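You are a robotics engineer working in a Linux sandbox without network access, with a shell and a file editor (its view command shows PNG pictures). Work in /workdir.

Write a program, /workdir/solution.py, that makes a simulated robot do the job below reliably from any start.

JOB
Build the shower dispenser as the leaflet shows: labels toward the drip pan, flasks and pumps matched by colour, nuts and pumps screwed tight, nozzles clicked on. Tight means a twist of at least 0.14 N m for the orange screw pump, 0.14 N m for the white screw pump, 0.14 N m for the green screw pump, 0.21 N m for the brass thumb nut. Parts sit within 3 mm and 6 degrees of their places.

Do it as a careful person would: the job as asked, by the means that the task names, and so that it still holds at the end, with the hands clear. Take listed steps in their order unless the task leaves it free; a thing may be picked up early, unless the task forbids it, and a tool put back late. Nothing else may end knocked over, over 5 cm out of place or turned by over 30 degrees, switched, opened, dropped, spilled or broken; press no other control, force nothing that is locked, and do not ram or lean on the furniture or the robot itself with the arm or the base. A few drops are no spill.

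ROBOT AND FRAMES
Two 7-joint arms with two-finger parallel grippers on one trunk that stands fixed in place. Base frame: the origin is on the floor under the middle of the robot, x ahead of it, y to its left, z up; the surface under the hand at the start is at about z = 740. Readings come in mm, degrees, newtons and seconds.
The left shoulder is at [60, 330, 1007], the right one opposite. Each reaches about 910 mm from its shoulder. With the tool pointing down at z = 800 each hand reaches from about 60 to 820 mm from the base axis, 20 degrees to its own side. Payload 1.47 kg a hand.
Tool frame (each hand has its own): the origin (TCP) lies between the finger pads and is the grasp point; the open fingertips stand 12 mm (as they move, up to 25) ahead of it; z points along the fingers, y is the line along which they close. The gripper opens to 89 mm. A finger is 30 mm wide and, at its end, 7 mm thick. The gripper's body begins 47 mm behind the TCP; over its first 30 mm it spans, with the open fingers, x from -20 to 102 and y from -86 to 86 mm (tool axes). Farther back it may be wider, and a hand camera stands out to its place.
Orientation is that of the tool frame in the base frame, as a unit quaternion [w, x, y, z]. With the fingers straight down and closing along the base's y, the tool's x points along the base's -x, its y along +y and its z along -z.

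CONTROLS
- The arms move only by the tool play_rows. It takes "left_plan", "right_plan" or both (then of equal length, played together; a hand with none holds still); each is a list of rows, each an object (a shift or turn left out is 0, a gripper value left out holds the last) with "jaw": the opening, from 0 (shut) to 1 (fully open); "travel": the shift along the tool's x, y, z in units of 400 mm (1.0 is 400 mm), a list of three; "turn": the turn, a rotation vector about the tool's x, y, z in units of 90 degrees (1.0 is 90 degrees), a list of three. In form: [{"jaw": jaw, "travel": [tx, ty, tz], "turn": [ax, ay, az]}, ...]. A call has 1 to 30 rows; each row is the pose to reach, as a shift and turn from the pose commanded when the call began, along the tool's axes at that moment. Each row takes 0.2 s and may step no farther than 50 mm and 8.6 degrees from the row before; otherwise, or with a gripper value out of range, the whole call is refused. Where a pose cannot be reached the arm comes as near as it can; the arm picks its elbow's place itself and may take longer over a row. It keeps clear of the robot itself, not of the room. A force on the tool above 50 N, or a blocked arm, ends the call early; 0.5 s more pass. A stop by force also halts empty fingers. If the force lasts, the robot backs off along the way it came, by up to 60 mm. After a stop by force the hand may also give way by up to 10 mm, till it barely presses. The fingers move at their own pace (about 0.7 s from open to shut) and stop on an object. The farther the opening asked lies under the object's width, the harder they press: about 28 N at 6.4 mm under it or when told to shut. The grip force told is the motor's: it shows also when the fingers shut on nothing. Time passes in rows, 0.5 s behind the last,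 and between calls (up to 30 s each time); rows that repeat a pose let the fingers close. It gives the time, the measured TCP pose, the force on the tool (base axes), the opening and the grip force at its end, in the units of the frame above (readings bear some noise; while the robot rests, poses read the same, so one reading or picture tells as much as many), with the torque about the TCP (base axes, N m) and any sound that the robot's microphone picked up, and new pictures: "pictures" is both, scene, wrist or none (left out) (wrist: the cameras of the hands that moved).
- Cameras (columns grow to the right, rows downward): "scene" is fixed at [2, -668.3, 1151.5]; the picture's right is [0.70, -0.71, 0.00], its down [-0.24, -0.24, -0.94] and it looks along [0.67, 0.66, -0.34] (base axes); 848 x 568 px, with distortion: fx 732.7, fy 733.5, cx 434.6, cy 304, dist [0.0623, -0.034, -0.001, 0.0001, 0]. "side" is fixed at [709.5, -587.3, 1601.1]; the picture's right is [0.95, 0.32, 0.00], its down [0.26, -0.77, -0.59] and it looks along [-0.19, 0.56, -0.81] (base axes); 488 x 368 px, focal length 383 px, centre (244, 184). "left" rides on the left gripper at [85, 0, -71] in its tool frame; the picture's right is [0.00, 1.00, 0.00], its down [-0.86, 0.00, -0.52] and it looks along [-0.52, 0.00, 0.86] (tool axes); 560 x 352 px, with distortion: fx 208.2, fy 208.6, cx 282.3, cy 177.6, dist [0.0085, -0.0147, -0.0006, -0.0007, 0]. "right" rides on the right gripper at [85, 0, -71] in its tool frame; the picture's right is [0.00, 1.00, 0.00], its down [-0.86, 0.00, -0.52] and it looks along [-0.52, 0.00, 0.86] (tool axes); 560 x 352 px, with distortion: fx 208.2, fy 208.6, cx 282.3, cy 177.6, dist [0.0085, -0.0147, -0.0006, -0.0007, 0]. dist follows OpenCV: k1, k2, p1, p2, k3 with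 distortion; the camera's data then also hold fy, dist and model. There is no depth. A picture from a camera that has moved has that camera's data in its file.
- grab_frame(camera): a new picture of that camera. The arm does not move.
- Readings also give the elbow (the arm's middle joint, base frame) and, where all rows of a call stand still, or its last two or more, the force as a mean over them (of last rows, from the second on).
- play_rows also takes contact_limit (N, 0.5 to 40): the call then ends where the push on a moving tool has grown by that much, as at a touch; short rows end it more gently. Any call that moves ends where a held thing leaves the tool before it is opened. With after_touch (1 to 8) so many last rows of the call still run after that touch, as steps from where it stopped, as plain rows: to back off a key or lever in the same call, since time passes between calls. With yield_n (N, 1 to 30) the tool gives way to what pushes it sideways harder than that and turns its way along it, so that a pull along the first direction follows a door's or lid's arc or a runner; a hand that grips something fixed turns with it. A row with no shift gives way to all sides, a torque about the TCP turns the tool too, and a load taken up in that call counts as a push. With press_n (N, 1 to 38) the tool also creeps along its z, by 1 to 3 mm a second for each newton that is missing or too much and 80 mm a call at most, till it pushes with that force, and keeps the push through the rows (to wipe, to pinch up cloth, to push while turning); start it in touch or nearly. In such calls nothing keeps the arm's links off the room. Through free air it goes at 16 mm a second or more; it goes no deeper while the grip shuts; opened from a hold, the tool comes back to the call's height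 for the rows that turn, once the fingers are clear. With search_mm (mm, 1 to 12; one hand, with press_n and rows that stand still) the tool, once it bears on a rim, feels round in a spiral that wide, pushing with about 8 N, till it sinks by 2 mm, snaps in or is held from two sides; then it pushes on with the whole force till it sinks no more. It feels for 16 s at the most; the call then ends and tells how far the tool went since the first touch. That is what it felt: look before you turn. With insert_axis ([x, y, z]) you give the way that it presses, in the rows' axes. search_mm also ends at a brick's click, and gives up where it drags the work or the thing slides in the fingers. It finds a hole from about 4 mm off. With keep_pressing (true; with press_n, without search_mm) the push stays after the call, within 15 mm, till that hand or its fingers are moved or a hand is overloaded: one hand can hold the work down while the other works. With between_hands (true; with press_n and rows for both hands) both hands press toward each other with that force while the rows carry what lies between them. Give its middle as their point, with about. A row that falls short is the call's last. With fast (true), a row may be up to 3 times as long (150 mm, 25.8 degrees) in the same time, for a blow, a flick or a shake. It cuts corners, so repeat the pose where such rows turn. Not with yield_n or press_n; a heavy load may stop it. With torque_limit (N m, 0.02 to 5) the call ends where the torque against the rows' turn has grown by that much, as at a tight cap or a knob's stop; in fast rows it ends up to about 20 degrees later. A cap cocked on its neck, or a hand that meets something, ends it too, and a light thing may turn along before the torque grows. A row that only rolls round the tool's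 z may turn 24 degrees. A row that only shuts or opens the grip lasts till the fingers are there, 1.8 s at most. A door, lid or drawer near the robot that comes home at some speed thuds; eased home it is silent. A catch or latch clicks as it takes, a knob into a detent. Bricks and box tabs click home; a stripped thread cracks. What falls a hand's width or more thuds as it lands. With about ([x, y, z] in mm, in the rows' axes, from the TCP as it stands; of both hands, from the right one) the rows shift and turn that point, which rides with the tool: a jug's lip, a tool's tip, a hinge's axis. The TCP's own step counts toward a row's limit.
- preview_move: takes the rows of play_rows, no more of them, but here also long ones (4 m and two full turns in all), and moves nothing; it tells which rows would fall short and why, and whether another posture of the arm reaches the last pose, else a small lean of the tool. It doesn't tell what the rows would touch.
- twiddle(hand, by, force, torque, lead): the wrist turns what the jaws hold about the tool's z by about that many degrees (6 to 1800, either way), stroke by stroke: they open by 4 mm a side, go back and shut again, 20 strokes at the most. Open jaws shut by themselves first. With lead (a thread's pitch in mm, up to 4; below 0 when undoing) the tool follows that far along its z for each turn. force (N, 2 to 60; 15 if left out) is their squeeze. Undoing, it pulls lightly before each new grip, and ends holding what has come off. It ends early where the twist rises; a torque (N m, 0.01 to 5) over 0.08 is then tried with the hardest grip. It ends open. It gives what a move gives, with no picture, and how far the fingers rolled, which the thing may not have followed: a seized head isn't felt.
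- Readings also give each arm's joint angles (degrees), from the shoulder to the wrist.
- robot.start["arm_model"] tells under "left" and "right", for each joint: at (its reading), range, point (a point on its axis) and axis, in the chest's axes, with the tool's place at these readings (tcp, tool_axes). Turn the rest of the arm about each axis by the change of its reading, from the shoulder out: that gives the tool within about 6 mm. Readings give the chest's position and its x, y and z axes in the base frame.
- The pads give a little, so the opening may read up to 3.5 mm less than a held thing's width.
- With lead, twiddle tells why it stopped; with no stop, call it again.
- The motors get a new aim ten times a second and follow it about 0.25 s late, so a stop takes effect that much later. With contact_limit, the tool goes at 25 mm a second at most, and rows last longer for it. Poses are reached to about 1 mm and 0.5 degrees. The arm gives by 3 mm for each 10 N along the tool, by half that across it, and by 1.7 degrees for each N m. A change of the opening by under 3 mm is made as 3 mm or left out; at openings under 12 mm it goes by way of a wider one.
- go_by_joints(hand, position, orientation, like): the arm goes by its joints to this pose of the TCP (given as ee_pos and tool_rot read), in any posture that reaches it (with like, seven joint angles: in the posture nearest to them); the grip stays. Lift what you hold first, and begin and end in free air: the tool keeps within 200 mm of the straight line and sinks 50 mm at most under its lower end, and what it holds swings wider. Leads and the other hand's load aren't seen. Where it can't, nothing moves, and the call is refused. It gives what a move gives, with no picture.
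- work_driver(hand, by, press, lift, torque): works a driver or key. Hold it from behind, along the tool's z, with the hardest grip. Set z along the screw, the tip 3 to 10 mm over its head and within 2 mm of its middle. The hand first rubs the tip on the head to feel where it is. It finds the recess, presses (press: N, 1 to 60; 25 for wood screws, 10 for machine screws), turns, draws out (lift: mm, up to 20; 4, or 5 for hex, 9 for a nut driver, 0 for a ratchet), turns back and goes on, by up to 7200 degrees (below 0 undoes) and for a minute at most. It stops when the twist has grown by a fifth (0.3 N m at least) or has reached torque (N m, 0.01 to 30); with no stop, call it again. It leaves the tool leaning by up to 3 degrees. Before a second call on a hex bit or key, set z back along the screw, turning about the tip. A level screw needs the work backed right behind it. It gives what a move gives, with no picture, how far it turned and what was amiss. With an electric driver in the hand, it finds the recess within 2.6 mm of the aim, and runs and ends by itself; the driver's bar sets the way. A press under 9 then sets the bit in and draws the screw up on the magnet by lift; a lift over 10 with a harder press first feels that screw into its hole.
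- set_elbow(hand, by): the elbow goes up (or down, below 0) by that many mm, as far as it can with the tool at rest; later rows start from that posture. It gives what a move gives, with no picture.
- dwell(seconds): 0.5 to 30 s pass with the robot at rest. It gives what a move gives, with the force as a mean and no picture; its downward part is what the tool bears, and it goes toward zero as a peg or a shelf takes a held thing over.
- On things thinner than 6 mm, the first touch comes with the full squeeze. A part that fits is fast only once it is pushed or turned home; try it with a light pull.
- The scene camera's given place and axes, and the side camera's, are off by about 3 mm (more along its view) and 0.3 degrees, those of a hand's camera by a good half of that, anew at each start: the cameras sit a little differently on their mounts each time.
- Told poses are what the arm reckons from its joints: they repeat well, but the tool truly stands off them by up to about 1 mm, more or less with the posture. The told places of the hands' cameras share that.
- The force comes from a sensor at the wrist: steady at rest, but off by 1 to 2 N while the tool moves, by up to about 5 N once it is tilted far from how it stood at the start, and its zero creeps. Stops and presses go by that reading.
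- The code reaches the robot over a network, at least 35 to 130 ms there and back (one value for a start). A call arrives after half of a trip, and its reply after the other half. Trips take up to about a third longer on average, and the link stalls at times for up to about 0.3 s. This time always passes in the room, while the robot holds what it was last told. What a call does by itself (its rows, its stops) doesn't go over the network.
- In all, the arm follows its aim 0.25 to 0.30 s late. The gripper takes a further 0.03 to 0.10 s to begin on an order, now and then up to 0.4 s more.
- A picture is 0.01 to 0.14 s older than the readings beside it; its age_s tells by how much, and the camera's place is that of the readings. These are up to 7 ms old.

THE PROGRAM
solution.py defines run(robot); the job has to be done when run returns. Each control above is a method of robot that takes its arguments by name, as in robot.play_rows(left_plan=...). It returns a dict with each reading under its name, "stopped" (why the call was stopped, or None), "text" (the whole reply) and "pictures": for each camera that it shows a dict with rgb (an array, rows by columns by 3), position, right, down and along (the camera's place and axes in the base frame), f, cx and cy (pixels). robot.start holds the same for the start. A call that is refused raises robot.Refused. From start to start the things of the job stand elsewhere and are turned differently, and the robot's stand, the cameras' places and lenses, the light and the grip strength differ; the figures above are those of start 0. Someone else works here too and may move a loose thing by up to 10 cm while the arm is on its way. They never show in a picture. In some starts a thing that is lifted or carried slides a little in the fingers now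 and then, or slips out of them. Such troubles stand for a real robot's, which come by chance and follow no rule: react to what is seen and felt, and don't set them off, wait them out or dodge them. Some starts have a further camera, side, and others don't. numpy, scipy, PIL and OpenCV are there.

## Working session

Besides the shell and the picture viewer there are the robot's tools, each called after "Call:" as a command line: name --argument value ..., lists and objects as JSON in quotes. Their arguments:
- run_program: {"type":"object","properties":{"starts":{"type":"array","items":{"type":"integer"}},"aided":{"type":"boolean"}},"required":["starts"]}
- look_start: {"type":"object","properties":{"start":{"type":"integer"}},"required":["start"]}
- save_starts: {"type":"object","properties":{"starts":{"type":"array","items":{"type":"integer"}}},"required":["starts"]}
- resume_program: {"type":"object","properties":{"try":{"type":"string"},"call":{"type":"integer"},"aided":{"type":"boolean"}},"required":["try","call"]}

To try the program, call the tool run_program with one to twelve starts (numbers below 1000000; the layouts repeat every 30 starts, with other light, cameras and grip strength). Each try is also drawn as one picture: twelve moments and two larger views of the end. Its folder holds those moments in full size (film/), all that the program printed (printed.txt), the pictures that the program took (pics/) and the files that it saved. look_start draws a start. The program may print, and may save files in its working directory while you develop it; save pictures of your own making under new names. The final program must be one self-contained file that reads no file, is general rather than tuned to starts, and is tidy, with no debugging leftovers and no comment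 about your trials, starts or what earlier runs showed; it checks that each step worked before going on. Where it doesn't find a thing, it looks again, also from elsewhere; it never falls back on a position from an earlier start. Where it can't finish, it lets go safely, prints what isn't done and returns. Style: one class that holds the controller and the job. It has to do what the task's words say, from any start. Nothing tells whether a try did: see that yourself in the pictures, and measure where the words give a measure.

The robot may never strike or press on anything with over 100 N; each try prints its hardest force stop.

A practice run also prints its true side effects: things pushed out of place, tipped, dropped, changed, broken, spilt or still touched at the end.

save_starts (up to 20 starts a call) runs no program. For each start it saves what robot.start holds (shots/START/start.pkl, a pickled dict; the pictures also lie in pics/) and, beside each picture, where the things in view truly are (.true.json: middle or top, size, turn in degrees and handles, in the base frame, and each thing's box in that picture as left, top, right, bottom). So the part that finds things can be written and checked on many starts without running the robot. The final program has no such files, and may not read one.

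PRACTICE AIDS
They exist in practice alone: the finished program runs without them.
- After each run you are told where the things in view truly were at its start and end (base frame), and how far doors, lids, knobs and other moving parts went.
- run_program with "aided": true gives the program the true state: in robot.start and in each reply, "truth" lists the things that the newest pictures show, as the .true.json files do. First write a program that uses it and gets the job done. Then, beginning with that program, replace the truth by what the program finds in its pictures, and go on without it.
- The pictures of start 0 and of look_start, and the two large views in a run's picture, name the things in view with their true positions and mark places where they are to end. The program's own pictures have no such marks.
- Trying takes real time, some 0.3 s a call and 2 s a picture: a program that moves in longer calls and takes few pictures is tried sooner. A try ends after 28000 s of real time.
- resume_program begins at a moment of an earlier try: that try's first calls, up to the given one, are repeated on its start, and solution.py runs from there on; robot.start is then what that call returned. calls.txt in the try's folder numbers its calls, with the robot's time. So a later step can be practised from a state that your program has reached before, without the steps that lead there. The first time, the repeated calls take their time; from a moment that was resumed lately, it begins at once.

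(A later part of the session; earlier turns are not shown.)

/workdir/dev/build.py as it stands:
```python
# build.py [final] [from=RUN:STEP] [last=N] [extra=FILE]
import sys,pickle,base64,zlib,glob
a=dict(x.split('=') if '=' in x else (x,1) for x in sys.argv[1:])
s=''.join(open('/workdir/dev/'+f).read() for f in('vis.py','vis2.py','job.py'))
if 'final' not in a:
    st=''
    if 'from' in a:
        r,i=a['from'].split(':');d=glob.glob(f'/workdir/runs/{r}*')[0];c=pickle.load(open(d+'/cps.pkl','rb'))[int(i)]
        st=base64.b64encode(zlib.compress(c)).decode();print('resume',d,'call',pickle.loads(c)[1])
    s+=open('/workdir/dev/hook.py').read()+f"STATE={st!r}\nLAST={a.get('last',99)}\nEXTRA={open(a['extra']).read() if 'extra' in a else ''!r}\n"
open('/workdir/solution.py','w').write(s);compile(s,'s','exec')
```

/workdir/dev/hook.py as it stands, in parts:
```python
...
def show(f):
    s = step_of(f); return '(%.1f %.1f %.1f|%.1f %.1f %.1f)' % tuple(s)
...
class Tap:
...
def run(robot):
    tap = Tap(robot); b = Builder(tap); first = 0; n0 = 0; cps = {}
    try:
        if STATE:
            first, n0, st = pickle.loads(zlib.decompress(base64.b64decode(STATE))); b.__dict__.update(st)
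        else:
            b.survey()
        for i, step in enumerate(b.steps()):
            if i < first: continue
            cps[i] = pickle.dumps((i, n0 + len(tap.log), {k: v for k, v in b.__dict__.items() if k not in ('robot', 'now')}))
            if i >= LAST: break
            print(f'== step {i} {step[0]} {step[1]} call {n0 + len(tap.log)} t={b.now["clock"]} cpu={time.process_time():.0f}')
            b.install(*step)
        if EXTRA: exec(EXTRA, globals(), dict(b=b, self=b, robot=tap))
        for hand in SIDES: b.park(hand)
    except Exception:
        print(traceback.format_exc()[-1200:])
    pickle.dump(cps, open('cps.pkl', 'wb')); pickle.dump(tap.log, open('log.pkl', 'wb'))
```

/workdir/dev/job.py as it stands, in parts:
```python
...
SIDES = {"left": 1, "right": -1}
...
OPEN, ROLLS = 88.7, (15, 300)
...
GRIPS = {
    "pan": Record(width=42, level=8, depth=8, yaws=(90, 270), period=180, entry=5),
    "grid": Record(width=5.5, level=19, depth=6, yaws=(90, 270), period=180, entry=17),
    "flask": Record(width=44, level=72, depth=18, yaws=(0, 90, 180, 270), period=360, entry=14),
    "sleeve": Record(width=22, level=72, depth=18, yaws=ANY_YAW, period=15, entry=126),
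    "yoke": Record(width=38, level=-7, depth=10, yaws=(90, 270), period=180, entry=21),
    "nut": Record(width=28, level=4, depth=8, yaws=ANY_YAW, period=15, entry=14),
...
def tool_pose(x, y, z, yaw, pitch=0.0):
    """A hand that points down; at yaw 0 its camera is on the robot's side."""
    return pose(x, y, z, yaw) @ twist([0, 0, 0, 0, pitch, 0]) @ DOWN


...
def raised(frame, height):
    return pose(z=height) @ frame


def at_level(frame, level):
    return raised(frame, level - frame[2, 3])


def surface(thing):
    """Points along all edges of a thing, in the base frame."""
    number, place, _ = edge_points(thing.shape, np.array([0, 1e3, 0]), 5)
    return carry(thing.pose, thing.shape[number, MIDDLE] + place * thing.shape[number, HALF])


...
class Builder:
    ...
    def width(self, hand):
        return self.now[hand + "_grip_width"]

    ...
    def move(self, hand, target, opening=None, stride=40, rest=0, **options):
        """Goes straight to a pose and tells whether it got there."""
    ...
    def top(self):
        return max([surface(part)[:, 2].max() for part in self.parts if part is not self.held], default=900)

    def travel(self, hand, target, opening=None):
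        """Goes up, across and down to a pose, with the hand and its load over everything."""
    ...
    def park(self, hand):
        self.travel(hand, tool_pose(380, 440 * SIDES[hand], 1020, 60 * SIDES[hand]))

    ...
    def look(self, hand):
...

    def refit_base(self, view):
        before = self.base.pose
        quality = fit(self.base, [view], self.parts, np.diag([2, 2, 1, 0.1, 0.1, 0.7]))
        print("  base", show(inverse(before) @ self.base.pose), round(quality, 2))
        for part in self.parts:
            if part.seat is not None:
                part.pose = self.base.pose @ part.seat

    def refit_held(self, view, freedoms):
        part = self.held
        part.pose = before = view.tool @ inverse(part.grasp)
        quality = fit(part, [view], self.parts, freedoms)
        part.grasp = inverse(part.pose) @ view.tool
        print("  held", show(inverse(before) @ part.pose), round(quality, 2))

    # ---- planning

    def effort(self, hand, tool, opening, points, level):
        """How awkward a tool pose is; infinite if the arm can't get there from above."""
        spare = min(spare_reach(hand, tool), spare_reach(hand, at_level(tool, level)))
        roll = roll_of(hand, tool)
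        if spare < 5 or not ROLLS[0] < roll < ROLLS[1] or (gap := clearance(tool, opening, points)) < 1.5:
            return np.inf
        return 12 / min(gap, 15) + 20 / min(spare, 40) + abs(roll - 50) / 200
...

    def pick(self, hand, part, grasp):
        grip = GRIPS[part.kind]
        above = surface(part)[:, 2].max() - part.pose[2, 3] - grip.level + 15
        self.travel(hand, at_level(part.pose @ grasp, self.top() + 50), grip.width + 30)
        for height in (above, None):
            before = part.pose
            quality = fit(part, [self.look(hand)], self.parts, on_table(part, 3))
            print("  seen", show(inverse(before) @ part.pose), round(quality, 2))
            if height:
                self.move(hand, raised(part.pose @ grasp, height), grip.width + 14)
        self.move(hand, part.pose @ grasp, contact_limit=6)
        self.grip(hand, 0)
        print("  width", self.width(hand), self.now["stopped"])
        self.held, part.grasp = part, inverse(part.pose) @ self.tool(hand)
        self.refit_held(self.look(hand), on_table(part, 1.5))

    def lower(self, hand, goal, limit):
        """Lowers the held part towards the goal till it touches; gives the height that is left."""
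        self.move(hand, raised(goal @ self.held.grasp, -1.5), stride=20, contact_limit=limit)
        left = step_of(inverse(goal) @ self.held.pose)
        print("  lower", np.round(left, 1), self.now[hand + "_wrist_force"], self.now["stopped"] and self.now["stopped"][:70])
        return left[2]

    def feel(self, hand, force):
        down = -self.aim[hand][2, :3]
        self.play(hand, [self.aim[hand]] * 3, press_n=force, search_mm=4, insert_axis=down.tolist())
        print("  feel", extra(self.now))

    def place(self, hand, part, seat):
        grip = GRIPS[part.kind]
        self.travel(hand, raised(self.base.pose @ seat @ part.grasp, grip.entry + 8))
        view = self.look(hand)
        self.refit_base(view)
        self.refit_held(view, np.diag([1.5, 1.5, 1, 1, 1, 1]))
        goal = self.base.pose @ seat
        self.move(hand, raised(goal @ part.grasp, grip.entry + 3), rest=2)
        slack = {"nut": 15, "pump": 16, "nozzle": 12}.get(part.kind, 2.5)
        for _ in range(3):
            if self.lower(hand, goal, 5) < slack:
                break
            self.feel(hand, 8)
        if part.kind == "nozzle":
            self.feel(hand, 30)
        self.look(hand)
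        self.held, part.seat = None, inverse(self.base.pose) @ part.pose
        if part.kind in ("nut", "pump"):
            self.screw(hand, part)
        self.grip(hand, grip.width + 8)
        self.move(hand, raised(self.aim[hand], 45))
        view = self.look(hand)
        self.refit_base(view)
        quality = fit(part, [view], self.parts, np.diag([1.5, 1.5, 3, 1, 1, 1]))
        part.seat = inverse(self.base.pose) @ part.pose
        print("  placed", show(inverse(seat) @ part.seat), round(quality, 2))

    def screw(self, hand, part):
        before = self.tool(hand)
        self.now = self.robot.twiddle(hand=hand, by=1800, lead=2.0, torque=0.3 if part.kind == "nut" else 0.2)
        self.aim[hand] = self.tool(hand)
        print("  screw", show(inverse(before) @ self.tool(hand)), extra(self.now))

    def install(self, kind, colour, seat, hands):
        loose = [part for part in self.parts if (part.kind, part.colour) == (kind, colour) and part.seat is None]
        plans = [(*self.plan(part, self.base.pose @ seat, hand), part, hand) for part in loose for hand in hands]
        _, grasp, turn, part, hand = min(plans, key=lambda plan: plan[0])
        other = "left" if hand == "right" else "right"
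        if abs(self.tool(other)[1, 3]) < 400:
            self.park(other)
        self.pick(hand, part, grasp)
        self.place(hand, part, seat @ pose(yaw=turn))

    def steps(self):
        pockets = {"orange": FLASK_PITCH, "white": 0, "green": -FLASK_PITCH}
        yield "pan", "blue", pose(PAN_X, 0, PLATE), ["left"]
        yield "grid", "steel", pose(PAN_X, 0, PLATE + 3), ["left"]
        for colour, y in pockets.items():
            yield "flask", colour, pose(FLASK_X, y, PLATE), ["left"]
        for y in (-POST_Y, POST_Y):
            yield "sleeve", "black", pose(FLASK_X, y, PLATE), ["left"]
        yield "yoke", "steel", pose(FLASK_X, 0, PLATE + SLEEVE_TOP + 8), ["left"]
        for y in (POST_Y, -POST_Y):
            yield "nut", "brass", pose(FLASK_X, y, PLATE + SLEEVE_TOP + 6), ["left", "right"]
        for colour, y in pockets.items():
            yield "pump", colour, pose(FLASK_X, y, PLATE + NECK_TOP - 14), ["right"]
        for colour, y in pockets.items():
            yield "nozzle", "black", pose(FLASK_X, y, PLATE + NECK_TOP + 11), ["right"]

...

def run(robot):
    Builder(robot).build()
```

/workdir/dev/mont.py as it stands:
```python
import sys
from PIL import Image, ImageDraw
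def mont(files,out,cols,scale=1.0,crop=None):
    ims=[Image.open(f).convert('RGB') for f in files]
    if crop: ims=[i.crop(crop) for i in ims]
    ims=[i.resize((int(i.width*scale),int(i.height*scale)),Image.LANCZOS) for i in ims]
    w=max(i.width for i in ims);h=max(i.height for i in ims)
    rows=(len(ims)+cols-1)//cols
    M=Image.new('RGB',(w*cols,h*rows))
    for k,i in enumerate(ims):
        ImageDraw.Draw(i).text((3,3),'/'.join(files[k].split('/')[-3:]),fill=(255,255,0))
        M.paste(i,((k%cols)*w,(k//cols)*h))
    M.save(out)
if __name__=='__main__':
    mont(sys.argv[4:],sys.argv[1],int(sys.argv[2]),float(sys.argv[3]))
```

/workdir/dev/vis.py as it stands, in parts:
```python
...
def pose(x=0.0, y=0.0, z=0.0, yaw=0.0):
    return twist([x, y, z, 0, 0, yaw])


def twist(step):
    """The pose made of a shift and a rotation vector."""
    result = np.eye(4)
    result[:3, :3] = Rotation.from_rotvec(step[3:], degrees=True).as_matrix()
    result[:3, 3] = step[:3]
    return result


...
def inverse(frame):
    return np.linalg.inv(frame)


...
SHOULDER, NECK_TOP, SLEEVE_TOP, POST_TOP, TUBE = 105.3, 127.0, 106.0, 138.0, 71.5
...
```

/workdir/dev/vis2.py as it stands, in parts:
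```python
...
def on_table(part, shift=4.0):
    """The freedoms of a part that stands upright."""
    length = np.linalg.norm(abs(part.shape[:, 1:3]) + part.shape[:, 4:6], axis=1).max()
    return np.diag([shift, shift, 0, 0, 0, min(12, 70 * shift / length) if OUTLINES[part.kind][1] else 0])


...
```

```bash
cd /workdir && head -n 95 runs/006_start0/printed.txt | cut -c1-220
```

```text
flask orange (756.0 351.8 740.0|0.0 0.0 25.3) 0.62
flask green (723.4 243.7 740.0|0.0 0.0 21.1) 0.78
sleeve black (586.7 269.4 740.0|0.0 0.0 0.0) 0.97
sleeve black (439.5 166.5 740.0|0.0 0.0 0.0) 0.7
pan blue (515.0 330.6 740.0|0.0 0.0 -1.2) 0.88
yoke steel (715.5 0.0 756.0|0.0 0.0 0.0) 0.74
grid steel (445.9 26.4 740.0|0.0 0.0 -6.0) 0.65
flask white (645.3 187.7 740.0|0.0 0.0 -11.2) 0.51
nut brass (453.4 -181.2 740.0|0.0 0.0 0.0) 0.82
nut brass (405.2 -127.8 740.0|0.0 0.0 0.0) 0.69
pump orange (670.3 -300.2 821.3|0.0 0.0 0.0) 0.52
pump green (670.1 -240.0 821.3|0.0 0.0 0.0) 0.56
pump white (670.1 -360.5 821.3|0.0 0.0 0.0) 0.59
nozzle black (507.6 -391.5 740.0|0.0 0.0 -25.6) 0.94
nozzle black (513.8 -294.5 740.0|0.0 0.0 -16.8) 0.89
nozzle black (540.8 -220.9 740.0|0.0 0.0 -6.3) 0.93
== step 0 pan blue call 29 t=54.4 cpu=25
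 plan pan left 6.51 (8, 90, 90)
  seen (0.6 -0.7 0.0|0.0 0.0 -0.3) 0.69
  seen (-0.4 -0.0 0.0|0.0 0.0 0.2) 0.81
  width 42.2 None
  held (-0.3 2.1 0.0|0.0 -0.0 -0.2) 0.59
  base (0.1 0.2 1.4|-0.1 -0.0 -0.0) 0.8
  held (0.5 -1.9 0.2|-0.0 0.0 0.2) 0.95
  lower [ 0.7 -0.4 -1.2 -0.  -0.1  0.2] [0.0, -0.3, 0.6] None
  base (0.6 0.3 -1.0|-0.0 -0.1 -0.0) 0.86
  placed (-1.1 0.2 2.0|-1.7 -0.1 0.1) 0.88
== step 1 grid steel call 46 t=103.3 cpu=27
 plan grid left 4.53 (0, 90, 90)
  seen (0.7 0.2 0.0|0.0 0.0 -0.0) 0.97
  seen (0.0 0.1 0.0|0.0 0.0 0.0) 0.82
  width 6.1 None
  held (0.0 -0.1 -0.0|-0.0 0.0 -0.2) 0.73
  base (-0.2 -0.4 0.5|0.0 -0.0 0.0) 0.81
  held (0.3 -0.2 0.5|0.4 0.1 -0.3) 0.81
  lower [ 0.7  0.1  0.4  0.2 -0.2 -0.1] [-0.8, 0.1, 3.1] None
  base (0.1 0.3 -0.1|0.0 -0.1 0.1) 0.83
  placed (-0.5 0.1 0.4|0.2 -0.5 0.1) 0.33
== step 2 flask orange call 64 t=129.7 cpu=30
 plan flask left 5.57 (20, 90, 90)
  seen (-0.2 0.5 0.0|0.0 0.0 -0.4) 0.63
  seen (-0.3 0.3 0.0|0.0 0.0 0.4) 0.56
  width 43.9 None
  held (0.8 -0.1 0.0|0.0 -0.0 0.4) 0.55
  base (-0.3 0.1 0.2|-0.0 0.0 -0.0) 0.8
  held (-0.1 -0.1 1.4|0.6 -0.2 -0.3) 0.52
  lower [ 0.7 -0.1  0.7  0.   0.1 -0.1] [-1.4, 0.1, 3.8] None
  base (-0.2 -0.1 -0.3|-0.0 0.0 0.0) 0.73
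  placed (0.8 -0.2 -0.8|-0.2 0.1 -0.1) 0.46
== step 3 flask white call 82 t=161.3 cpu=31
 plan flask left 4.19 (8, 90, 90)
  seen (-0.1 0.2 0.0|0.0 0.0 -0.2) 0.76
  seen (0.2 -0.3 0.0|0.0 0.0 -0.1) 0.76
  width 43.9 None
  held (-0.6 -0.5 -0.0|-0.0 -0.0 1.1) 0.5
  base (0.0 0.0 0.2|0.0 0.0 0.0) 0.78
  held (0.5 -0.5 1.4|-0.4 -0.5 0.4) 0.54
  lower [ 0.6 -1.3  0.5 -0.3 -0.2  0. ] [-0.3, -0.1, 3.0] None
  base (-0.0 -0.1 -0.4|0.0 -0.0 0.0) 0.75
  placed (0.2 -1.0 1.6|0.1 0.1 -0.7) 0.68
== step 4 flask green call 100 t=188.3 cpu=33
 plan flask left 5.64 (20, 90, 90)
  seen (-0.2 0.2 0.0|0.0 0.0 -0.8) 0.74
  seen (0.0 -0.0 0.0|0.0 0.0 0.4) 0.67
  width 43.9 None
  held (0.5 1.0 0.0|0.0 0.0 -3.7) 0.44
  base (-0.5 1.0 -2.7|0.1 -0.0 -0.2) 0.96
  held (-0.8 0.2 0.4|0.6 0.0 -0.1) 0.39
  lower [ 0.6 -0.1 14.  -0.   0.2  0.1] [0.1, 0.3, 0.2] stopped in row 1 (left hand): the force on the tool changed by as much
  feel the left tool went since the first touch: [2.3, 0.5, -10.9] | stopped in row 3 (left hand): it sank and bears again, or is held from two sides; the commanded pose is now the measured one
  lower [ 0.5 -0.4  2.7 -0.2  0.4 -1.8] [0.2, -1.5, -0.1] stopped in row 1 (left hand): the force on the tool changed by as much
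  feel the left tool went since the first touch: [-1.2, 0.0, -0.2]
  lower [ 0.4 -1.1  2.3 -0.3 -0.1 -1.5] [3.8, -0.2, 11.2] None
  base (-0.1 -0.1 -1.0|0.0 -0.0 0.0) 0.91
  placed (0.7 -1.6 5.3|0.1 0.2 -1.1) 0.38
== step 5 sleeve black call 122 t=248.2 cpu=35
 plan sleeve left 9.02 (25, 45, 90)
 plan sleeve left 9.02 (25, 45, 90)
  seen (0.4 0.6 0.0|0.0 0.0 0.0) 0.93
  seen (0.2 0.0 0.0|0.0 0.0 0.0) 0.83
  width 21.8 None
  held (0.5 -0.3 0.0|-0.0 -0.0 -0.0) 0.76
  base (0.2 1.8 -0.1|0.0 -0.0 0.0) 0.98
  held (-0.7 -0.2 0.1|-0.1 0.6 -0.0) 0.94
  lower [-0.8 -1.1  6.7  0.1  0.2 -0.1] [4.2, -3.8, -1.2] stopped in row 7 (left hand): the force on the tool changed by as much
  feel the left tool went since the first touch: [0.4, -0.8, -0.5]
  lower [-2.5 -1.4  2.7 -0.1  0.9 -0.9] [-0.2, -0.3, 1.0] stopped in row 1 (left hand): the force on the tool changed by as much
  feel the left tool went since the first touch: [-0.5, -0.3, -0.2]
  lower [-2.8 -0.6  2.4  0.4  0.5 -0.4] [-0.5, 0.0, 0.6] stopped in row 1 (left hand): the force on the tool changed by as much
  base (-1.2 0.0 0.4|-0.0 0.0 -0.3) 0.82
  placed (-1.4 -2.1 3.2|0.1 0.3 -0.4) 0.75
== step 6 sleeve black call 144 t=317.6 cpu=36
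 plan sleeve left 4.0 (0, 45, 45)
  seen (0.2 -0.0 0.0|0.0 0.0 0.0) 0.94
  seen (0.1 -0.0 0.0|0.0 0.0 0.0) 0.95
```

View /workdir/runs/006_start0/film.png

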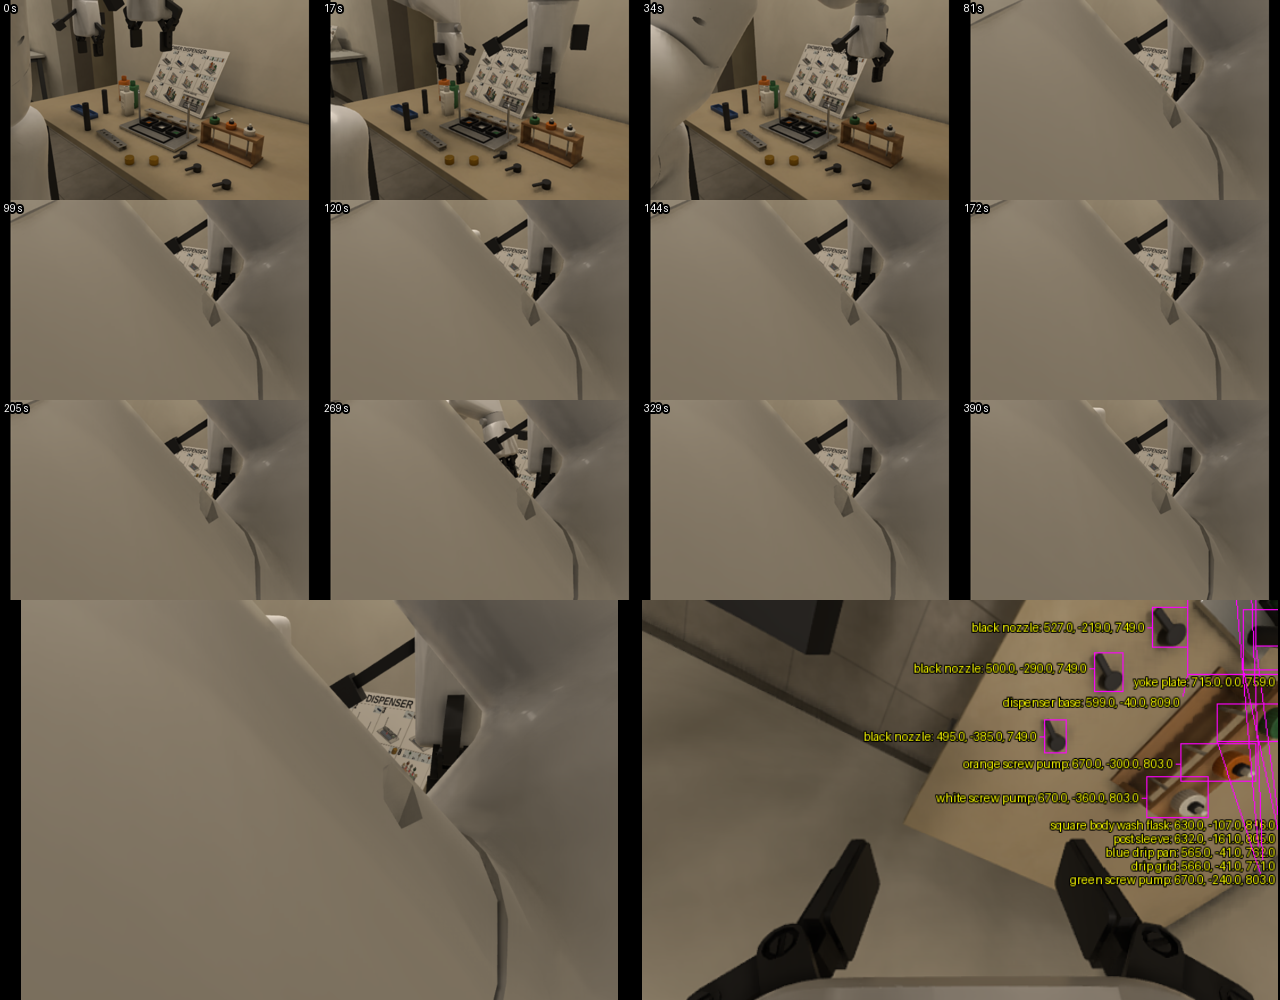

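```bash
cd /workdir && ls runs/006_start0/pics | grep png | tr '\n' ' ' | cut -c1-1500; cd runs/006_start0/pics; python3 /workdir/dev/mont.py /workdir/v/a.png 3 1 $(ls *_left.png | sed -n '11p;17p;23p;29p;35p;41p;47p;48p;49p')
```

```text
000_left.png 000_right.png 000_scene.png 000_side.png 003_left.png 006_left.png 009_left.png 011_left.png 014_left.png 018_left.png 022_right.png 024_right.png 027_right.png 030_right.png 032_right.png 036_right.png 041_left.png 043_left.png 047_left.png 052_left.png 056_left.png 059_left.png 063_left.png 065_left.png 069_left.png 074_left.png 077_left.png 081_left.png 085_left.png 087_left.png 091_left.png 096_left.png 099_left.png 103_left.png 106_left.png 108_left.png 112_left.png 116_left.png 120_left.png 123_left.png 127_left.png 129_left.png 132_left.png 137_left.png 146_left.png 149_left.png 152_left.png 155_left.png 158_left.png 162_left.png 172_left.png 175_left.png 178_left.png 180_left.png 184_left.png 188_left.png 198_left.png 201_left.png 
```

View /workdir/v/a.png

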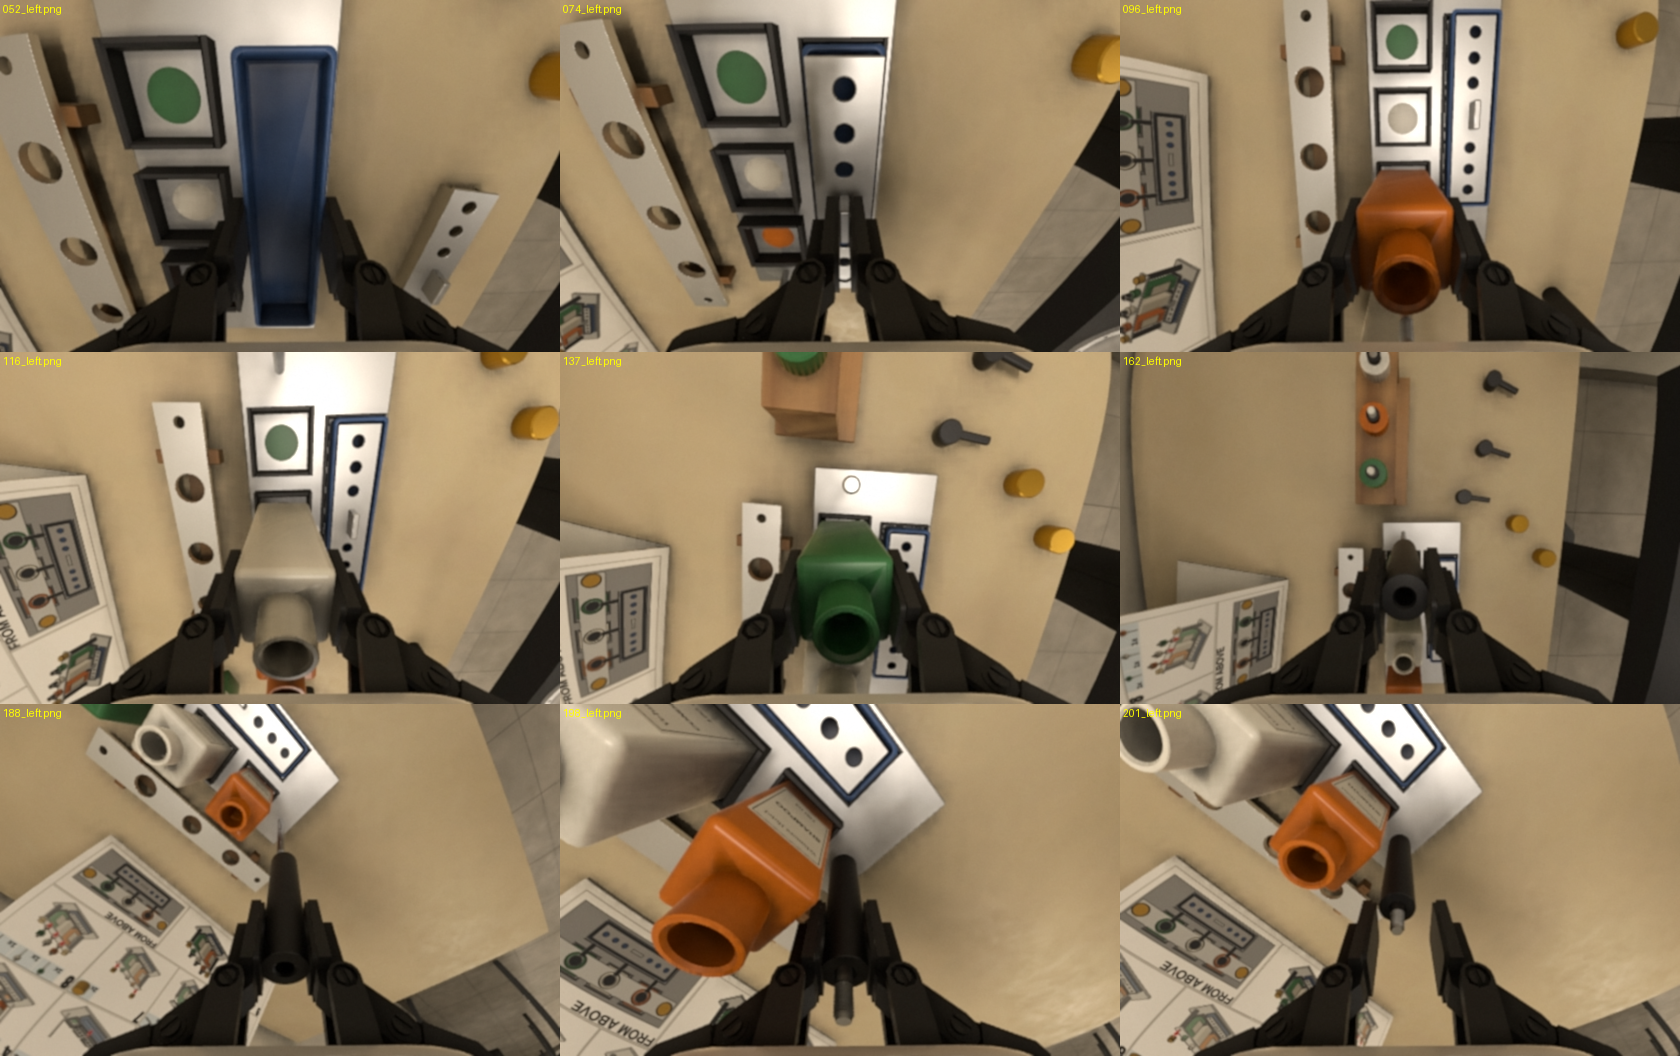

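```bash
cd /workdir && cat > dev/q.py <<'EOF'
exec(open('dev/off.py').read())
L=pickle.load(open(sys.argv[1]+'/log.pkl','rb'))
st=pickle.load(open('shots/0/start.pkl','rb'))
def tool(r,h):
    f=pose(*r[h+'_ee_pos']);f[:3,:3]=Rotation.from_quat(np.roll(r[h+'_tool_rot'],-1)).as_matrix();return f
cmd=tool(st,'left');pt=0
for i,(n,k,r) in enumerate(L[:112]):
    if 'left_plan' in k:
        row=k['left_plan'][-1];d=np.r_[np.array(row['travel'])*400,np.array(row['turn'])*90]
        new=cmd@twist(d);mv=new[:3,3]-cmd[:3,3];cmd=new;m=tool(r,'left')
        if i>29: print(i,len(k['left_plan']),'CL' if 'contact_limit' in k else '  ','dt %.1f'%(r['clock']-pt),np.round(mv).astype(int),'err',np.round(m[:3,3]-cmd[:3,3],1),np.round(Rotation.from_matrix(m[:3,:3]@cmd[:3,:3].T).as_rotvec(degrees=True),1),r['left_wrist_force'][2],r['left_grip_width'])
    pt=r['clock']
EOF
python3 dev/q.py runs/006_start0
```

```text
30 2    dt 1.0 [0 0 0] err [-0.4 -0.3 -0.2] [ 0.   0.  -0.2] 0.8 72.1
31 4    dt 1.5 [   0   -1 -127] err [0.3 0.4 0.1] [0.1 0.2 0.1] 0.3 56.1
32 2    dt 1.0 [0 0 0] err [0.1 0.1 0.5] [0.1 0.1 0. ] -0.1 56.1
33 1 CL dt 1.8 [  0   0 -27] err [-0.1 -0.   0.4] [ 0.2  0.2 -0.2] 0.0 56.1
34 2    dt 2.0 [0 0 0] err [-0.3  0.2  0.4] [ 0.2  0.  -0.2] -0.2 42.2
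35 2    dt 1.0 [0 0 0] err [-0.3  0.2  0.4] [ 0.2  0.  -0.2] 0.0 42.2
36 4    dt 1.7 [  0   0 151] err [-0.7  0.1  0.4] [ 0.2  0.1 -0.1] 0.1 42.2
37 10    dt 2.6 [  53 -373    1] err [-0.1  0.   0.6] [-0.  -0.3 -0.1] 0.0 42.2
38 4    dt 1.4 [   0    0 -126] err [-0.2 -0.3  0.2] [ 0.  -0.2 -0.2] -0.5 42.2
39 2    dt 1.1 [0 0 0] err [-0.4 -0.2  0.1] [ 0.  -0.2 -0.2] -0.7 42.2
40 3    dt 2.0 [-1  2 -4] err [-0.4  0.2  0.4] [ 0.  -0.2  0. ] -0.3 42.2
41 1 CL dt 1.1 [  0   0 -10] err [ 0.1 -0.3  0.2] [ 0.  -0.2  0.1] 0.6 42.2
42 2    dt 1.0 [0 0 0] err [-0.  -0.2  0.2] [ 0.  -0.2  0.1] 0.3 42.2
43 2    dt 1.2 [0 0 0] err [-0.  -0.2  0.2] [ 0.  -0.2  0.1] 0.4 50.0
44 2    dt 1.1 [ 0  0 45] err [ 0.   0.9 -0. ] [ 0.  -0.2  0.1] 0.0 50.0
45 2    dt 1.0 [0 0 0] err [0.1 0.5 0.6] [ 0.  -0.2  0.1] 0.1 50.0
46 3    dt 2.0 [ 0  0 95] err [-0.7  0.3  0.7] [ 0.  -0.2  0.1] 0.1 50.0
47 4    dt 1.5 [-121   65    3] err [-1.   1.4 -0.7] [-0.1 -0.1  0.2] -0.4 36.0
48 2    dt 1.0 [0 0 0] err [-0.1  0.9  0.6] [-0.  -0.1  0.1] -0.2 36.0
49 3    dt 1.4 [   0    0 -119] err [-0.3 -0.2  0.9] [-0.1  0.1  0.2] 0.4 20.1
50 2    dt 1.0 [0 0 0] err [-0.6  0.2  0.7] [-0.1 -0.   0.2] 0.2 20.1
51 1 CL dt 1.9 [  0   0 -26] err [-0.4  0.   0.1] [-0.1  0.   0.3] 0.5 20.1
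52 2    dt 1.4 [0 0 0] err [-0.6 -0.1  0.2] [-0.1  0.  -0.2] 0.0 6.1
53 2    dt 1.1 [0 0 0] err [-0.6 -0.1  0.2] [-0.1  0.  -0.2] 0.2 6.1
54 4    dt 1.6 [  0   0 151] err [-0.2  0.6 -0.3] [-0.   0.1 -0.2] -0.7 6.1
55 4    dt 1.4 [121 -68   0] err [0.1 0.4 0.3] [-0.1  0.1 -0.3] -0.4 6.1
56 3    dt 2.1 [   0    0 -110] err [ 0.1 -0.5  1. ] [-0.1  0.1  0.2] -0.7 6.1
57 2    dt 1.8 [0 0 0] err [-0.6  0.3  0.9] [-0.1  0.1  0.2] -1.1 6.1
58 3    dt 2.3 [-1  0 -5] err [0.3 0.1 0.3] [-0.1 -0.1 -0.1] -0.8 6.1
59 2 CL dt 1.5 [  0   0 -21] err [0.4 0.1 2.3] [ 0.1 -0.2 -0.1] 3.1 6.1
60 2    dt 1.0 [0 0 0] err [0.4 0.1 2.3] [ 0.1 -0.2 -0.1] 3.0 6.1
61 2    dt 1.3 [0 0 0] err [-0.3  1.   0.5] [ 0.1 -0.2 -0.1] 0.2 13.9
62 2    dt 1.1 [ 0  0 45] err [-0.3  0.5 -0.6] [ 0.1 -0.2 -0.1] -0.1 13.9
63 2    dt 1.0 [0 0 0] err [-0.1  0.6  0.7] [ 0.1 -0.2 -0.1] 0.2 13.9
64 3    dt 2.3 [ 0  0 83] err [-0.4  0.5  0.4] [ 0.1 -0.2 -0.1] 0.1 13.9
65 11    dt 3.0 [188 394   2] err [-0.3  1.   0.1] [ 0.   0.3 -0.2] -0.1 74.1
66 2    dt 1.0 [0 0 0] err [-0.2  0.5  0.1] [-0.   0.2 -0.1] 0.1 74.1
67 1    dt 1.4 [  0   0 -19] err [-0.7  0.3  0.8] [-0.1 -0.1  0.1] 0.5 58.1
68 2    dt 1.1 [0 0 0] err [-0.8  0.3  0.4] [-0.1  0.   0.1] 0.3 58.1
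69 2 CL dt 3.5 [  0   0 -70] err [ 0.1  0.  -0.1] [-0.1 -0.  -0.2] 0.4 58.1
70 2    dt 1.8 [0 0 0] err [0.1 0.  0. ] [-0.1 -0.  -0.2] 0.5 43.9
71 2    dt 1.0 [0 0 0] err [0.1 0.  0. ] [-0.1 -0.  -0.2] 0.4 43.9
72 4    dt 2.3 [  0   0 150] err [ 0.6 -0.2 -0.3] [-0.1 -0.  -0.2] -0.8 43.9
73 9    dt 3.3 [-128 -323    0] err [ 0.4  0.7 -0. ] [0.  0.1 0.1] -0.7 43.9
74 3    dt 1.4 [   0    0 -116] err [ 0.2  1.1 -0.1] [0.  0.1 0.1] -0.4 43.9
75 2    dt 1.0 [0 0 0] err [0.4 1.2 0.4] [0.  0.1 0.1] -0.3 43.9
76 3    dt 1.9 [ 0  1 -6] err [-0.   0.9 -0.1] [-0.  -0.  -0.1] -0.4 43.9
77 1 CL dt 1.4 [  0   0 -18] err [0.6 0.6 2.6] [-0.   0.1 -0.2] 3.8 43.9
78 2    dt 1.0 [0 0 0] err [0.6 0.6 2.6] [-0.   0.1 -0.2] 3.4 43.9
79 2    dt 1.3 [0 0 0] err [-0.2  1.4  0.5] [-0.   0.1 -0.2] 0.1 52.4
80 2    dt 1.8 [ 0  0 45] err [-0.   0.2  0.7] [-0.   0.1 -0.2] -0.2 52.4
81 2    dt 1.1 [0 0 0] err [-0.   0.2  0.6] [-0.   0.1 -0.2] 0.1 52.4
82 1    dt 1.7 [ 0  0 32] err [-0.3  0.5  0.7] [-0.  -0.  -0.2] 0.0 52.4
83 4    dt 1.5 [ 19 156   3] err [-0.3 -0.  -0.1] [-0.  -0.1 -0.2] 0.2 74.5
84 2    dt 1.0 [0 0 0] err [-0.2  0.3  0. ] [ 0.1  0.  -0. ] 0.0 74.5
85 1    dt 1.5 [  0   0 -21] err [ 0.1  0.5 -0.3] [0.1 0.  0.1] 0.1 58.5
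86 2    dt 1.0 [0 0 0] err [ 0.1  0.5 -0.2] [0.1 0.  0.1] 0.0 58.5
87 2 CL dt 3.5 [  0   0 -70] err [-0.5  0.4  0.5] [ 0.1 -0.   0.3] 0.1 58.5
88 2    dt 1.8 [0 0 0] err [-0.6  0.3  0.6] [ 0.1 -0.  -0.3] 0.4 43.9
89 2    dt 1.0 [0 0 0] err [-0.6  0.3  0.6] [ 0.1 -0.  -0.3] 0.0 43.9
90 4    dt 1.7 [  0   0 151] err [ 0.1  0.4 -0. ] [ 0.1 -0.  -0.3] -0.6 43.9
91 6    dt 2.2 [ -16 -226    0] err [-0.4 -0.2  0.3] [-0.1 -0.2 -0.1] -0.6 43.9
92 3    dt 1.2 [   0    0 -116] err [ 0.1 -0.3  1.4] [-0.2 -0.3 -0.1] -0.4 43.9
93 2    dt 1.1 [0 0 0] err [-0.5  0.5  0.2] [ 0.  -0.1 -0.1] -0.6 43.9
94 3    dt 1.9 [ 0  0 -6] err [-0.9  0.3 -0.2] [-0.2 -0.2  0.2] -0.5 43.9
95 1 CL dt 1.4 [  0   0 -18] err [-0.2 -0.6  2.3] [-0.3 -0.3 -0. ] 3.0 43.9
96 2    dt 1.0 [0 0 0] err [-0.2 -0.6  2.3] [-0.3 -0.3 -0. ] 2.9 43.9
97 2    dt 1.3 [0 0 0] err [-1.1  0.1  0.2] [ 0.   0.1 -0.1] 0.0 52.4
98 2    dt 1.2 [ 0  0 45] err [-0.5  0.1  0.2] [ 0.   0.1 -0.1] 0.0 52.4
99 2    dt 1.0 [0 0 0] err [-0.4  0.1 -0. ] [ 0.   0.1 -0.1] 0.0 52.4
100 1    dt 2.4 [ 0  0 35] err [-0.   0.1 -1.2] [0.  0.2 0. ] 0.0 52.4
101 8    dt 3.1 [ 93 284   3] err [ 0.3 -1.1  0.5] [ 0.1  0.2 -0. ] -0.2 74.5
102 2    dt 1.8 [0 0 0] err [-0.3  1.1  0.6] [ 0.2  0.  -0.1] 0.0 74.5
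103 1    dt 0.9 [  0   0 -22] err [0.1 0.9 0.6] [ 0.2 -0.2  0. ] -0.2 58.5
104 2    dt 1.1 [0 0 0] err [-0.2  0.7  0.2] [0.2 0.  0.1] 0.0 58.5
105 2 CL dt 3.5 [  0   0 -70] err [-0.2  0.7  0.4] [ 0.2 -0.  -0.2] -0.1 58.5
106 2    dt 1.4 [0 0 0] err [-0.3  0.7  0.4] [ 0.2 -0.  -0.2] 0.2 43.9
107 2    dt 1.0 [0 0 0] err [-0.3  0.7  0.4] [ 0.2 -0.  -0.2] 0.3 43.9
108 4    dt 1.7 [  0   0 153] err [-0.4  0.5 -0. ] [-0.1  0.2 -0.2] -0.4 43.9
109 10    dt 2.6 [ -91 -351    1] err [0.9 1.8 1.8] [ 0.  -0.3  0.1] -0.2 43.9
110 3    dt 2.3 [   0    0 -119] err [-0.2  0.6  1.1] [-0.1 -0.1 -0. ] -0.7 43.9
111 2    dt 1.8 [0 0 0] err [-0.2  0.6  0.9] [-0.1 -0.1 -0. ] -0.7 43.9
```

```bash
cd /workdir && python3 - <<'EOF'
s=open('dev/job.py').read()
s=s.replace('''tool_pose(380, 440 * SIDES[hand], 1020, 60 * SIDES[hand])''','''tool_pose(400, 400 * SIDES[hand], 1100, 40 * SIDES[hand])''')
i=s.index('    def refit_base');j=s.index('    # ---- planning')
s=s[:i]+'''    def inspect(self, hand):
        """Looks at the dispenser from two sides and brings the poses of its parts up to date."""
        views, side = [], SIDES[hand]
        x, y, _ = self.base.pose[:3, 3]
        for dx, dy, yaw in ((-10, -20, 90), (5, 0, 0)):
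            self.travel(hand, tool_pose(x + dx, y + side * dy, self.top() + 55, side * yaw), OPEN)
            views.append(self.look(hand))
        before = self.base.pose
        quality = fit(self.base, views, self.parts, np.diag([1.5, 1.5, 0.7, 0.05, 0.05, 0.4]))
        print("  base", show(inverse(before) @ self.base.pose), round(quality, 2))
        for part in self.parts:
            if part.seat is not None:
                part.pose = self.base.pose @ part.seat
        return views

    def in_hand(self, view):
        """The held part's pose in the tool's frame, as one view shows it."""
        part = self.held
        part.pose = view.tool @ inverse(part.grasp)
        quality = fit(part, [view], self.parts, np.diag([1.5, 1.5, 1.5, 1, 1, 1]))
        print("  held", show(part.grasp @ inverse(view.tool) @ part.pose), round(quality, 2))
        seen, part.pose = inverse(view.tool) @ part.pose, view.tool @ inverse(part.grasp)
        return seen

'''+s[j:]
i=s.index('    def pick(');j=s.index('    def lower')
s=s[:i]+'''    def pick(self, hand, part, grasp):
        grip, views = GRIPS[part.kind], []
        above = surface(part)[:, 2].max() - part.pose[2, 3] - grip.level + 15
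        self.travel(hand, at_level(part.pose @ grasp, self.top() + 50), OPEN)
        for height in (above, None):
            before = part.pose
            views.append(self.look(hand))
            quality = fit(part, views, self.parts, on_table(part, 3 if height else 1) + np.diag([0, 0, 0 if height else 0.5, 0, 0, 0]))
            print("  seen", show(inverse(before) @ part.pose), round(quality, 2))
            if height:
                self.move(hand, raised(part.pose @ grasp, height))
        self.move(hand, part.pose @ grasp, grip.width + 14, contact_limit=6) if False else None
        self.grip(hand, grip.width + 14)
        self.move(hand, part.pose @ grasp, contact_limit=6)
        self.grip(hand, 0)
        self.held, part.grasp = part, inverse(part.pose) @ self.tool(hand)
        held = inverse(part.grasp)
        print("  width", self.width(hand), self.now["stopped"], show(grasp @ held))
        held[1, 3] = 0
        part.grasp = inverse(held)
        self.move(hand, raised(self.aim[hand], 10))
        self.in_hand(self.look(hand))
        print("  force", self.now[hand + "_wrist_force"])

'''+s[j:]
i=s.index('    def place(');j=s.index('    def screw')
s=s[:i]+'''    def place(self, hand, part, seat):
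        grip = GRIPS[part.kind]
        goal = self.base.pose @ seat
        self.travel(hand, raised(goal @ part.grasp, grip.entry + 6))
        self.in_hand(self.look(hand))
        slack = {"nut": 15, "pump": 16, "nozzle": 12}.get(part.kind, min(grip.entry / 2, 10))
        for _ in range(3):
            if self.lower(hand, goal, 6) < slack:
                break
            self.feel(hand, 8)
        if part.kind == "nozzle":
            self.feel(hand, 30)
        self.look(hand)
        self.held, part.seat = None, seat
        if part.kind == "yoke":
            part.seat = raised(seat, -10)
        if part.kind in ("nut", "pump"):
            self.screw(hand, part)
        self.grip(hand, grip.width + 8)
        self.move(hand, raised(self.aim[hand], 45))
        views = self.inspect(hand)
        quality = fit(part, views, self.parts, np.diag([1, 1, 3, 1, 1, 1]))
        print("  placed", show(inverse(self.base.pose @ part.seat) @ part.pose), round(quality, 2))
        part.pose = self.base.pose @ part.seat

'''+s[j:]
s=s.replace('PLATE + SLEEVE_TOP + 8), ["left"]','PLATE + SLEEVE_TOP + 10), ["left"]').replace('period=180, entry=21','period=180, entry=11').replace('PLATE + 3), [','PLATE + 3.6), [')
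s=s.replace('''            self.park(other)
''','''            self.park(other)
            self.inspect(hand)
''')
open('dev/job.py','w').write(s)
s=open('dev/hook.py').read()
s=s.replace('''def run(robot):
    tap = Tap(robot);''','''FITS = []; _fit = fit
def fit(part, views, others, freedoms):
    before = part.pose; q = _fit(part, views, others, freedoms)
    FITS.append((part.kind, part.colour, before, part.pose, q, [(v.lens, v.tool, v.mount, v.opening) for v in views], [(o.kind, o.colour, o.pose) for o in others if o is not part], freedoms))
    return q
def run(robot):
    tap = Tap(robot);''').replace("pickle.dump(tap.log, open('log.pkl', 'wb'))","pickle.dump((tap.log, FITS), open('log.pkl', 'wb'))")
open('dev/hook.py','w').write(s)
EOF
python3 dev/build.py last=9
```

```text
(no output)
```

Call:
run_program --starts '[0]'

```text
start 0: the program ran to its end; ended at 416 s after 223 calls; force stops 0; side effects: none; picture: runs/007_start0/film.png
truly, at the start (base frame, mm): dispenser base middle [600.0, -40.0, 809.0], turned -88.0 degrees; square shampoo flask middle [756.0, 351.0, 803.0], turned -65.0 degrees; square conditioner flask middle [645.0, 188.0, 803.0], turned -101.0 degrees; square body wash flask middle [723.0, 243.0, 803.0], turned -70.0 degrees; yoke plate middle [715.0, 0.0, 759.0], turned -90.0 degrees; post sleeve middle [439.0, 167.0, 793.0], turned -95.0 degrees; post sleeve middle [587.0, 269.0, 793.0], turned -80.0 degrees; blue drip pan middle [515.0, 330.0, 750.0], turned -91.0 degrees; drip grid middle [446.0, 26.0, 755.0], turned -96.0 degrees; orange screw pump middle [670.0, -300.0, 803.0], turned -90.0 degrees; black nozzle middle [527.0, -219.0, 749.0], turned -96.0 degrees; white screw pump middle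 [670.0, -360.0, 803.0], turned -90.0 degrees; black nozzle middle [500.0, -290.0, 749.0], turned -107.0 degrees; green screw pump middle [670.0, -240.0, 803.0], turned -90.0 degrees; black nozzle middle [495.0, -385.0, 749.0], turned -116.0 degrees; brass thumb nut middle [406.0, -128.0, 750.0], turned -84.0 degrees
truly, at the end (base frame, mm): dispenser base middle [600.0, -40.0, 809.0], turned -88.0 degrees; square shampoo flask middle [627.0, 29.0, 816.0], turned -88.0 degrees; square conditioner flask middle [630.0, -39.0, 816.0], turned -88.0 degrees; square body wash flask middle [632.0, -107.0, 816.0], turned -88.0 degrees; yoke plate middle [715.0, 0.0, 759.0], turned -90.0 degrees; post sleeve middle [634.0, -161.0, 805.0], turned -47.0 degrees; post sleeve middle [625.0, 83.0, 805.0], turned -79.0 degrees; blue drip pan middle [568.0, -41.0, 762.0], turned -88.0 degrees; drip grid middle [568.0, -41.0, 771.0], turned -88.0 degrees; orange screw pump middle [670.0, -300.0, 803.0], turned -90.0 degrees; black nozzle middle [527.0, -219.0, 749.0], turned -96.0 degrees; white screw pump middle [670.0, -360.0, 803.0], turned -90.0 degrees; black nozzle middle [500.0, -290.0, 749.0], turned -107.0 degrees; green screw pump middle [670.0, -240.0, 803.0], turned -90.0 degrees; black nozzle middle [495.0, -385.0, 749.0], turned -116.0 degrees; brass thumb nut middle [406.0, -128.0, 750.0], turned -84.0 degrees
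 0.5|0.0 0.0 -0.0) 0.76
  width 43.9 None (0.3 0.0 -0.3|0.0 -0.1 0.2)
  held (0.3 0.1 0.8|0.7 -0.1 0.1) 0.65
  force [-0.1, 0.4, -0.6]
  held (0.5 -0.8 1.1|0.1 -0.3 0.4) 0.52
  lower [-0.1 -0.6  0.8 -0.3  0.2  0. ] [-1.5, 0.5, 2.9] None
  base (0.2 0.1 0.0|0.0 -0.0 -0.0) 0.68
  placed (-0.1 0.3 1.2|0.1 0.1 0.2) 0.51
== step 4 flask green call 137 t=257.8 cpu=40
 plan flask left 5.65 (20, 90, 90)
  base (0.0 0.1 -0.1|0.0 -0.0 -0.0) 0.71
  seen (-0.2 -0.2 0.0|0.0 0.0 -0.9) 0.74
  seen (0.0 0.1 -0.1|0.0 0.0 0.0) 0.7
  width 43.9 None (0.2 -0.0 0.4|0.0 -0.1 -0.1)
  held (0.1 1.3 -0.4|0.1 0.0 -0.1) 0.42
  force [0.1, -0.1, -0.8]
  held (-0.1 0.6 -0.1|0.1 -0.3 -0.1) 0.47
  lower [ 0.3 -0.3  0.4 -0.  -0.   0.1] [-0.5, 0.7, 2.9] None
  base (-0.2 0.0 -0.0|0.0 -0.0 0.0) 0.65
  placed (-0.3 -0.7 0.9|-0.1 0.3 -0.0) 0.52
== step 5 sleeve black call 164 t=305.5 cpu=43
 plan sleeve left 7.52 (30, 60, 90)
 plan sleeve left 7.51 (30, 45, 90)
  base (0.1 -0.1 -0.3|0.0 -0.0 0.0) 0.65
  seen (0.4 0.8 0.0|0.0 0.0 0.0) 0.92
  seen (0.0 -0.2 0.1|0.0 0.0 0.0) 0.87
  width 22.1 None (-0.0 -0.3 0.2|-0.1 -0.0 -0.0)
  held (-0.3 -0.2 0.2|-0.2 0.4 0.0) 0.91
  force [0.4, 0.2, -0.2]
  held (-0.3 -0.1 0.2|-0.1 0.4 -0.0) 0.88
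  lower [ 0.1  0.   1.2 -0.1 -0.1 -0.1] [-1.6, 1.2, 3.4] None
  base (0.0 -0.1 0.1|-0.0 -0.0 0.0) 0.64
  placed (-0.3 -0.4 2.0|-0.0 0.3 0.0) 0.83
== step 6 sleeve black call 191 t=356.3 cpu=46
 plan sleeve left 3.97 (0, 45, 45)
  base (0.0 0.1 -0.1|0.0 -0.0 -0.0) 0.66
  seen (0.1 -0.1 0.0|0.0 0.0 0.0) 0.93
  seen (-0.2 -0.1 0.5|0.0 0.0 0.0) 0.94
  width 22.4 None (0.5 -0.6 -0.0|0.1 0.0 -0.0)
  held (0.1 -0.9 1.0|-0.3 -0.6 0.0) 0.94
  force [0.1, 0.1, -0.3]
  held (0.1 -0.7 1.0|-0.1 -0.6 0.0) 0.93
  lower [ 0.1  0.4  0.7  0.2  0.  -0.1] [-1.2, 0.6, 3.7] None
  base (-0.2 0.1 0.2|0.0 -0.0 0.1) 0.68
  placed (0.1 0.6 0.5|-0.1 0.1 -0.0) 0.98
== step 7 yoke steel call 218 t=406.2 cpu=49
 plan yoke left inf None
  base (0.0 -0.2 -0.1|0.0 -0.0 -0.0) 0.66
Traceback (most recent call last):
  File "solution.py", line 904, in run
    b.install(*step)
    ~~~~~~~~~^^^^^^^
  File "solution.py", line 841, in install
    self.pick(hand, part, grasp)
    ~~~~~~~~~^^^^^^^^^^^^^^^^^^^
  File "solution.py", line 769, in pick
    self.travel(hand, at_level(part.pose @ grasp, self.top() + 50), OPEN)
                               ~~~~~~~~~~^~~~~~~
ValueError: matmul: Input operand 1 does not have enough dimensions (has 0, gufunc core with signature (n?,k),(k,m?)->(n?,m?) requires 1)
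```

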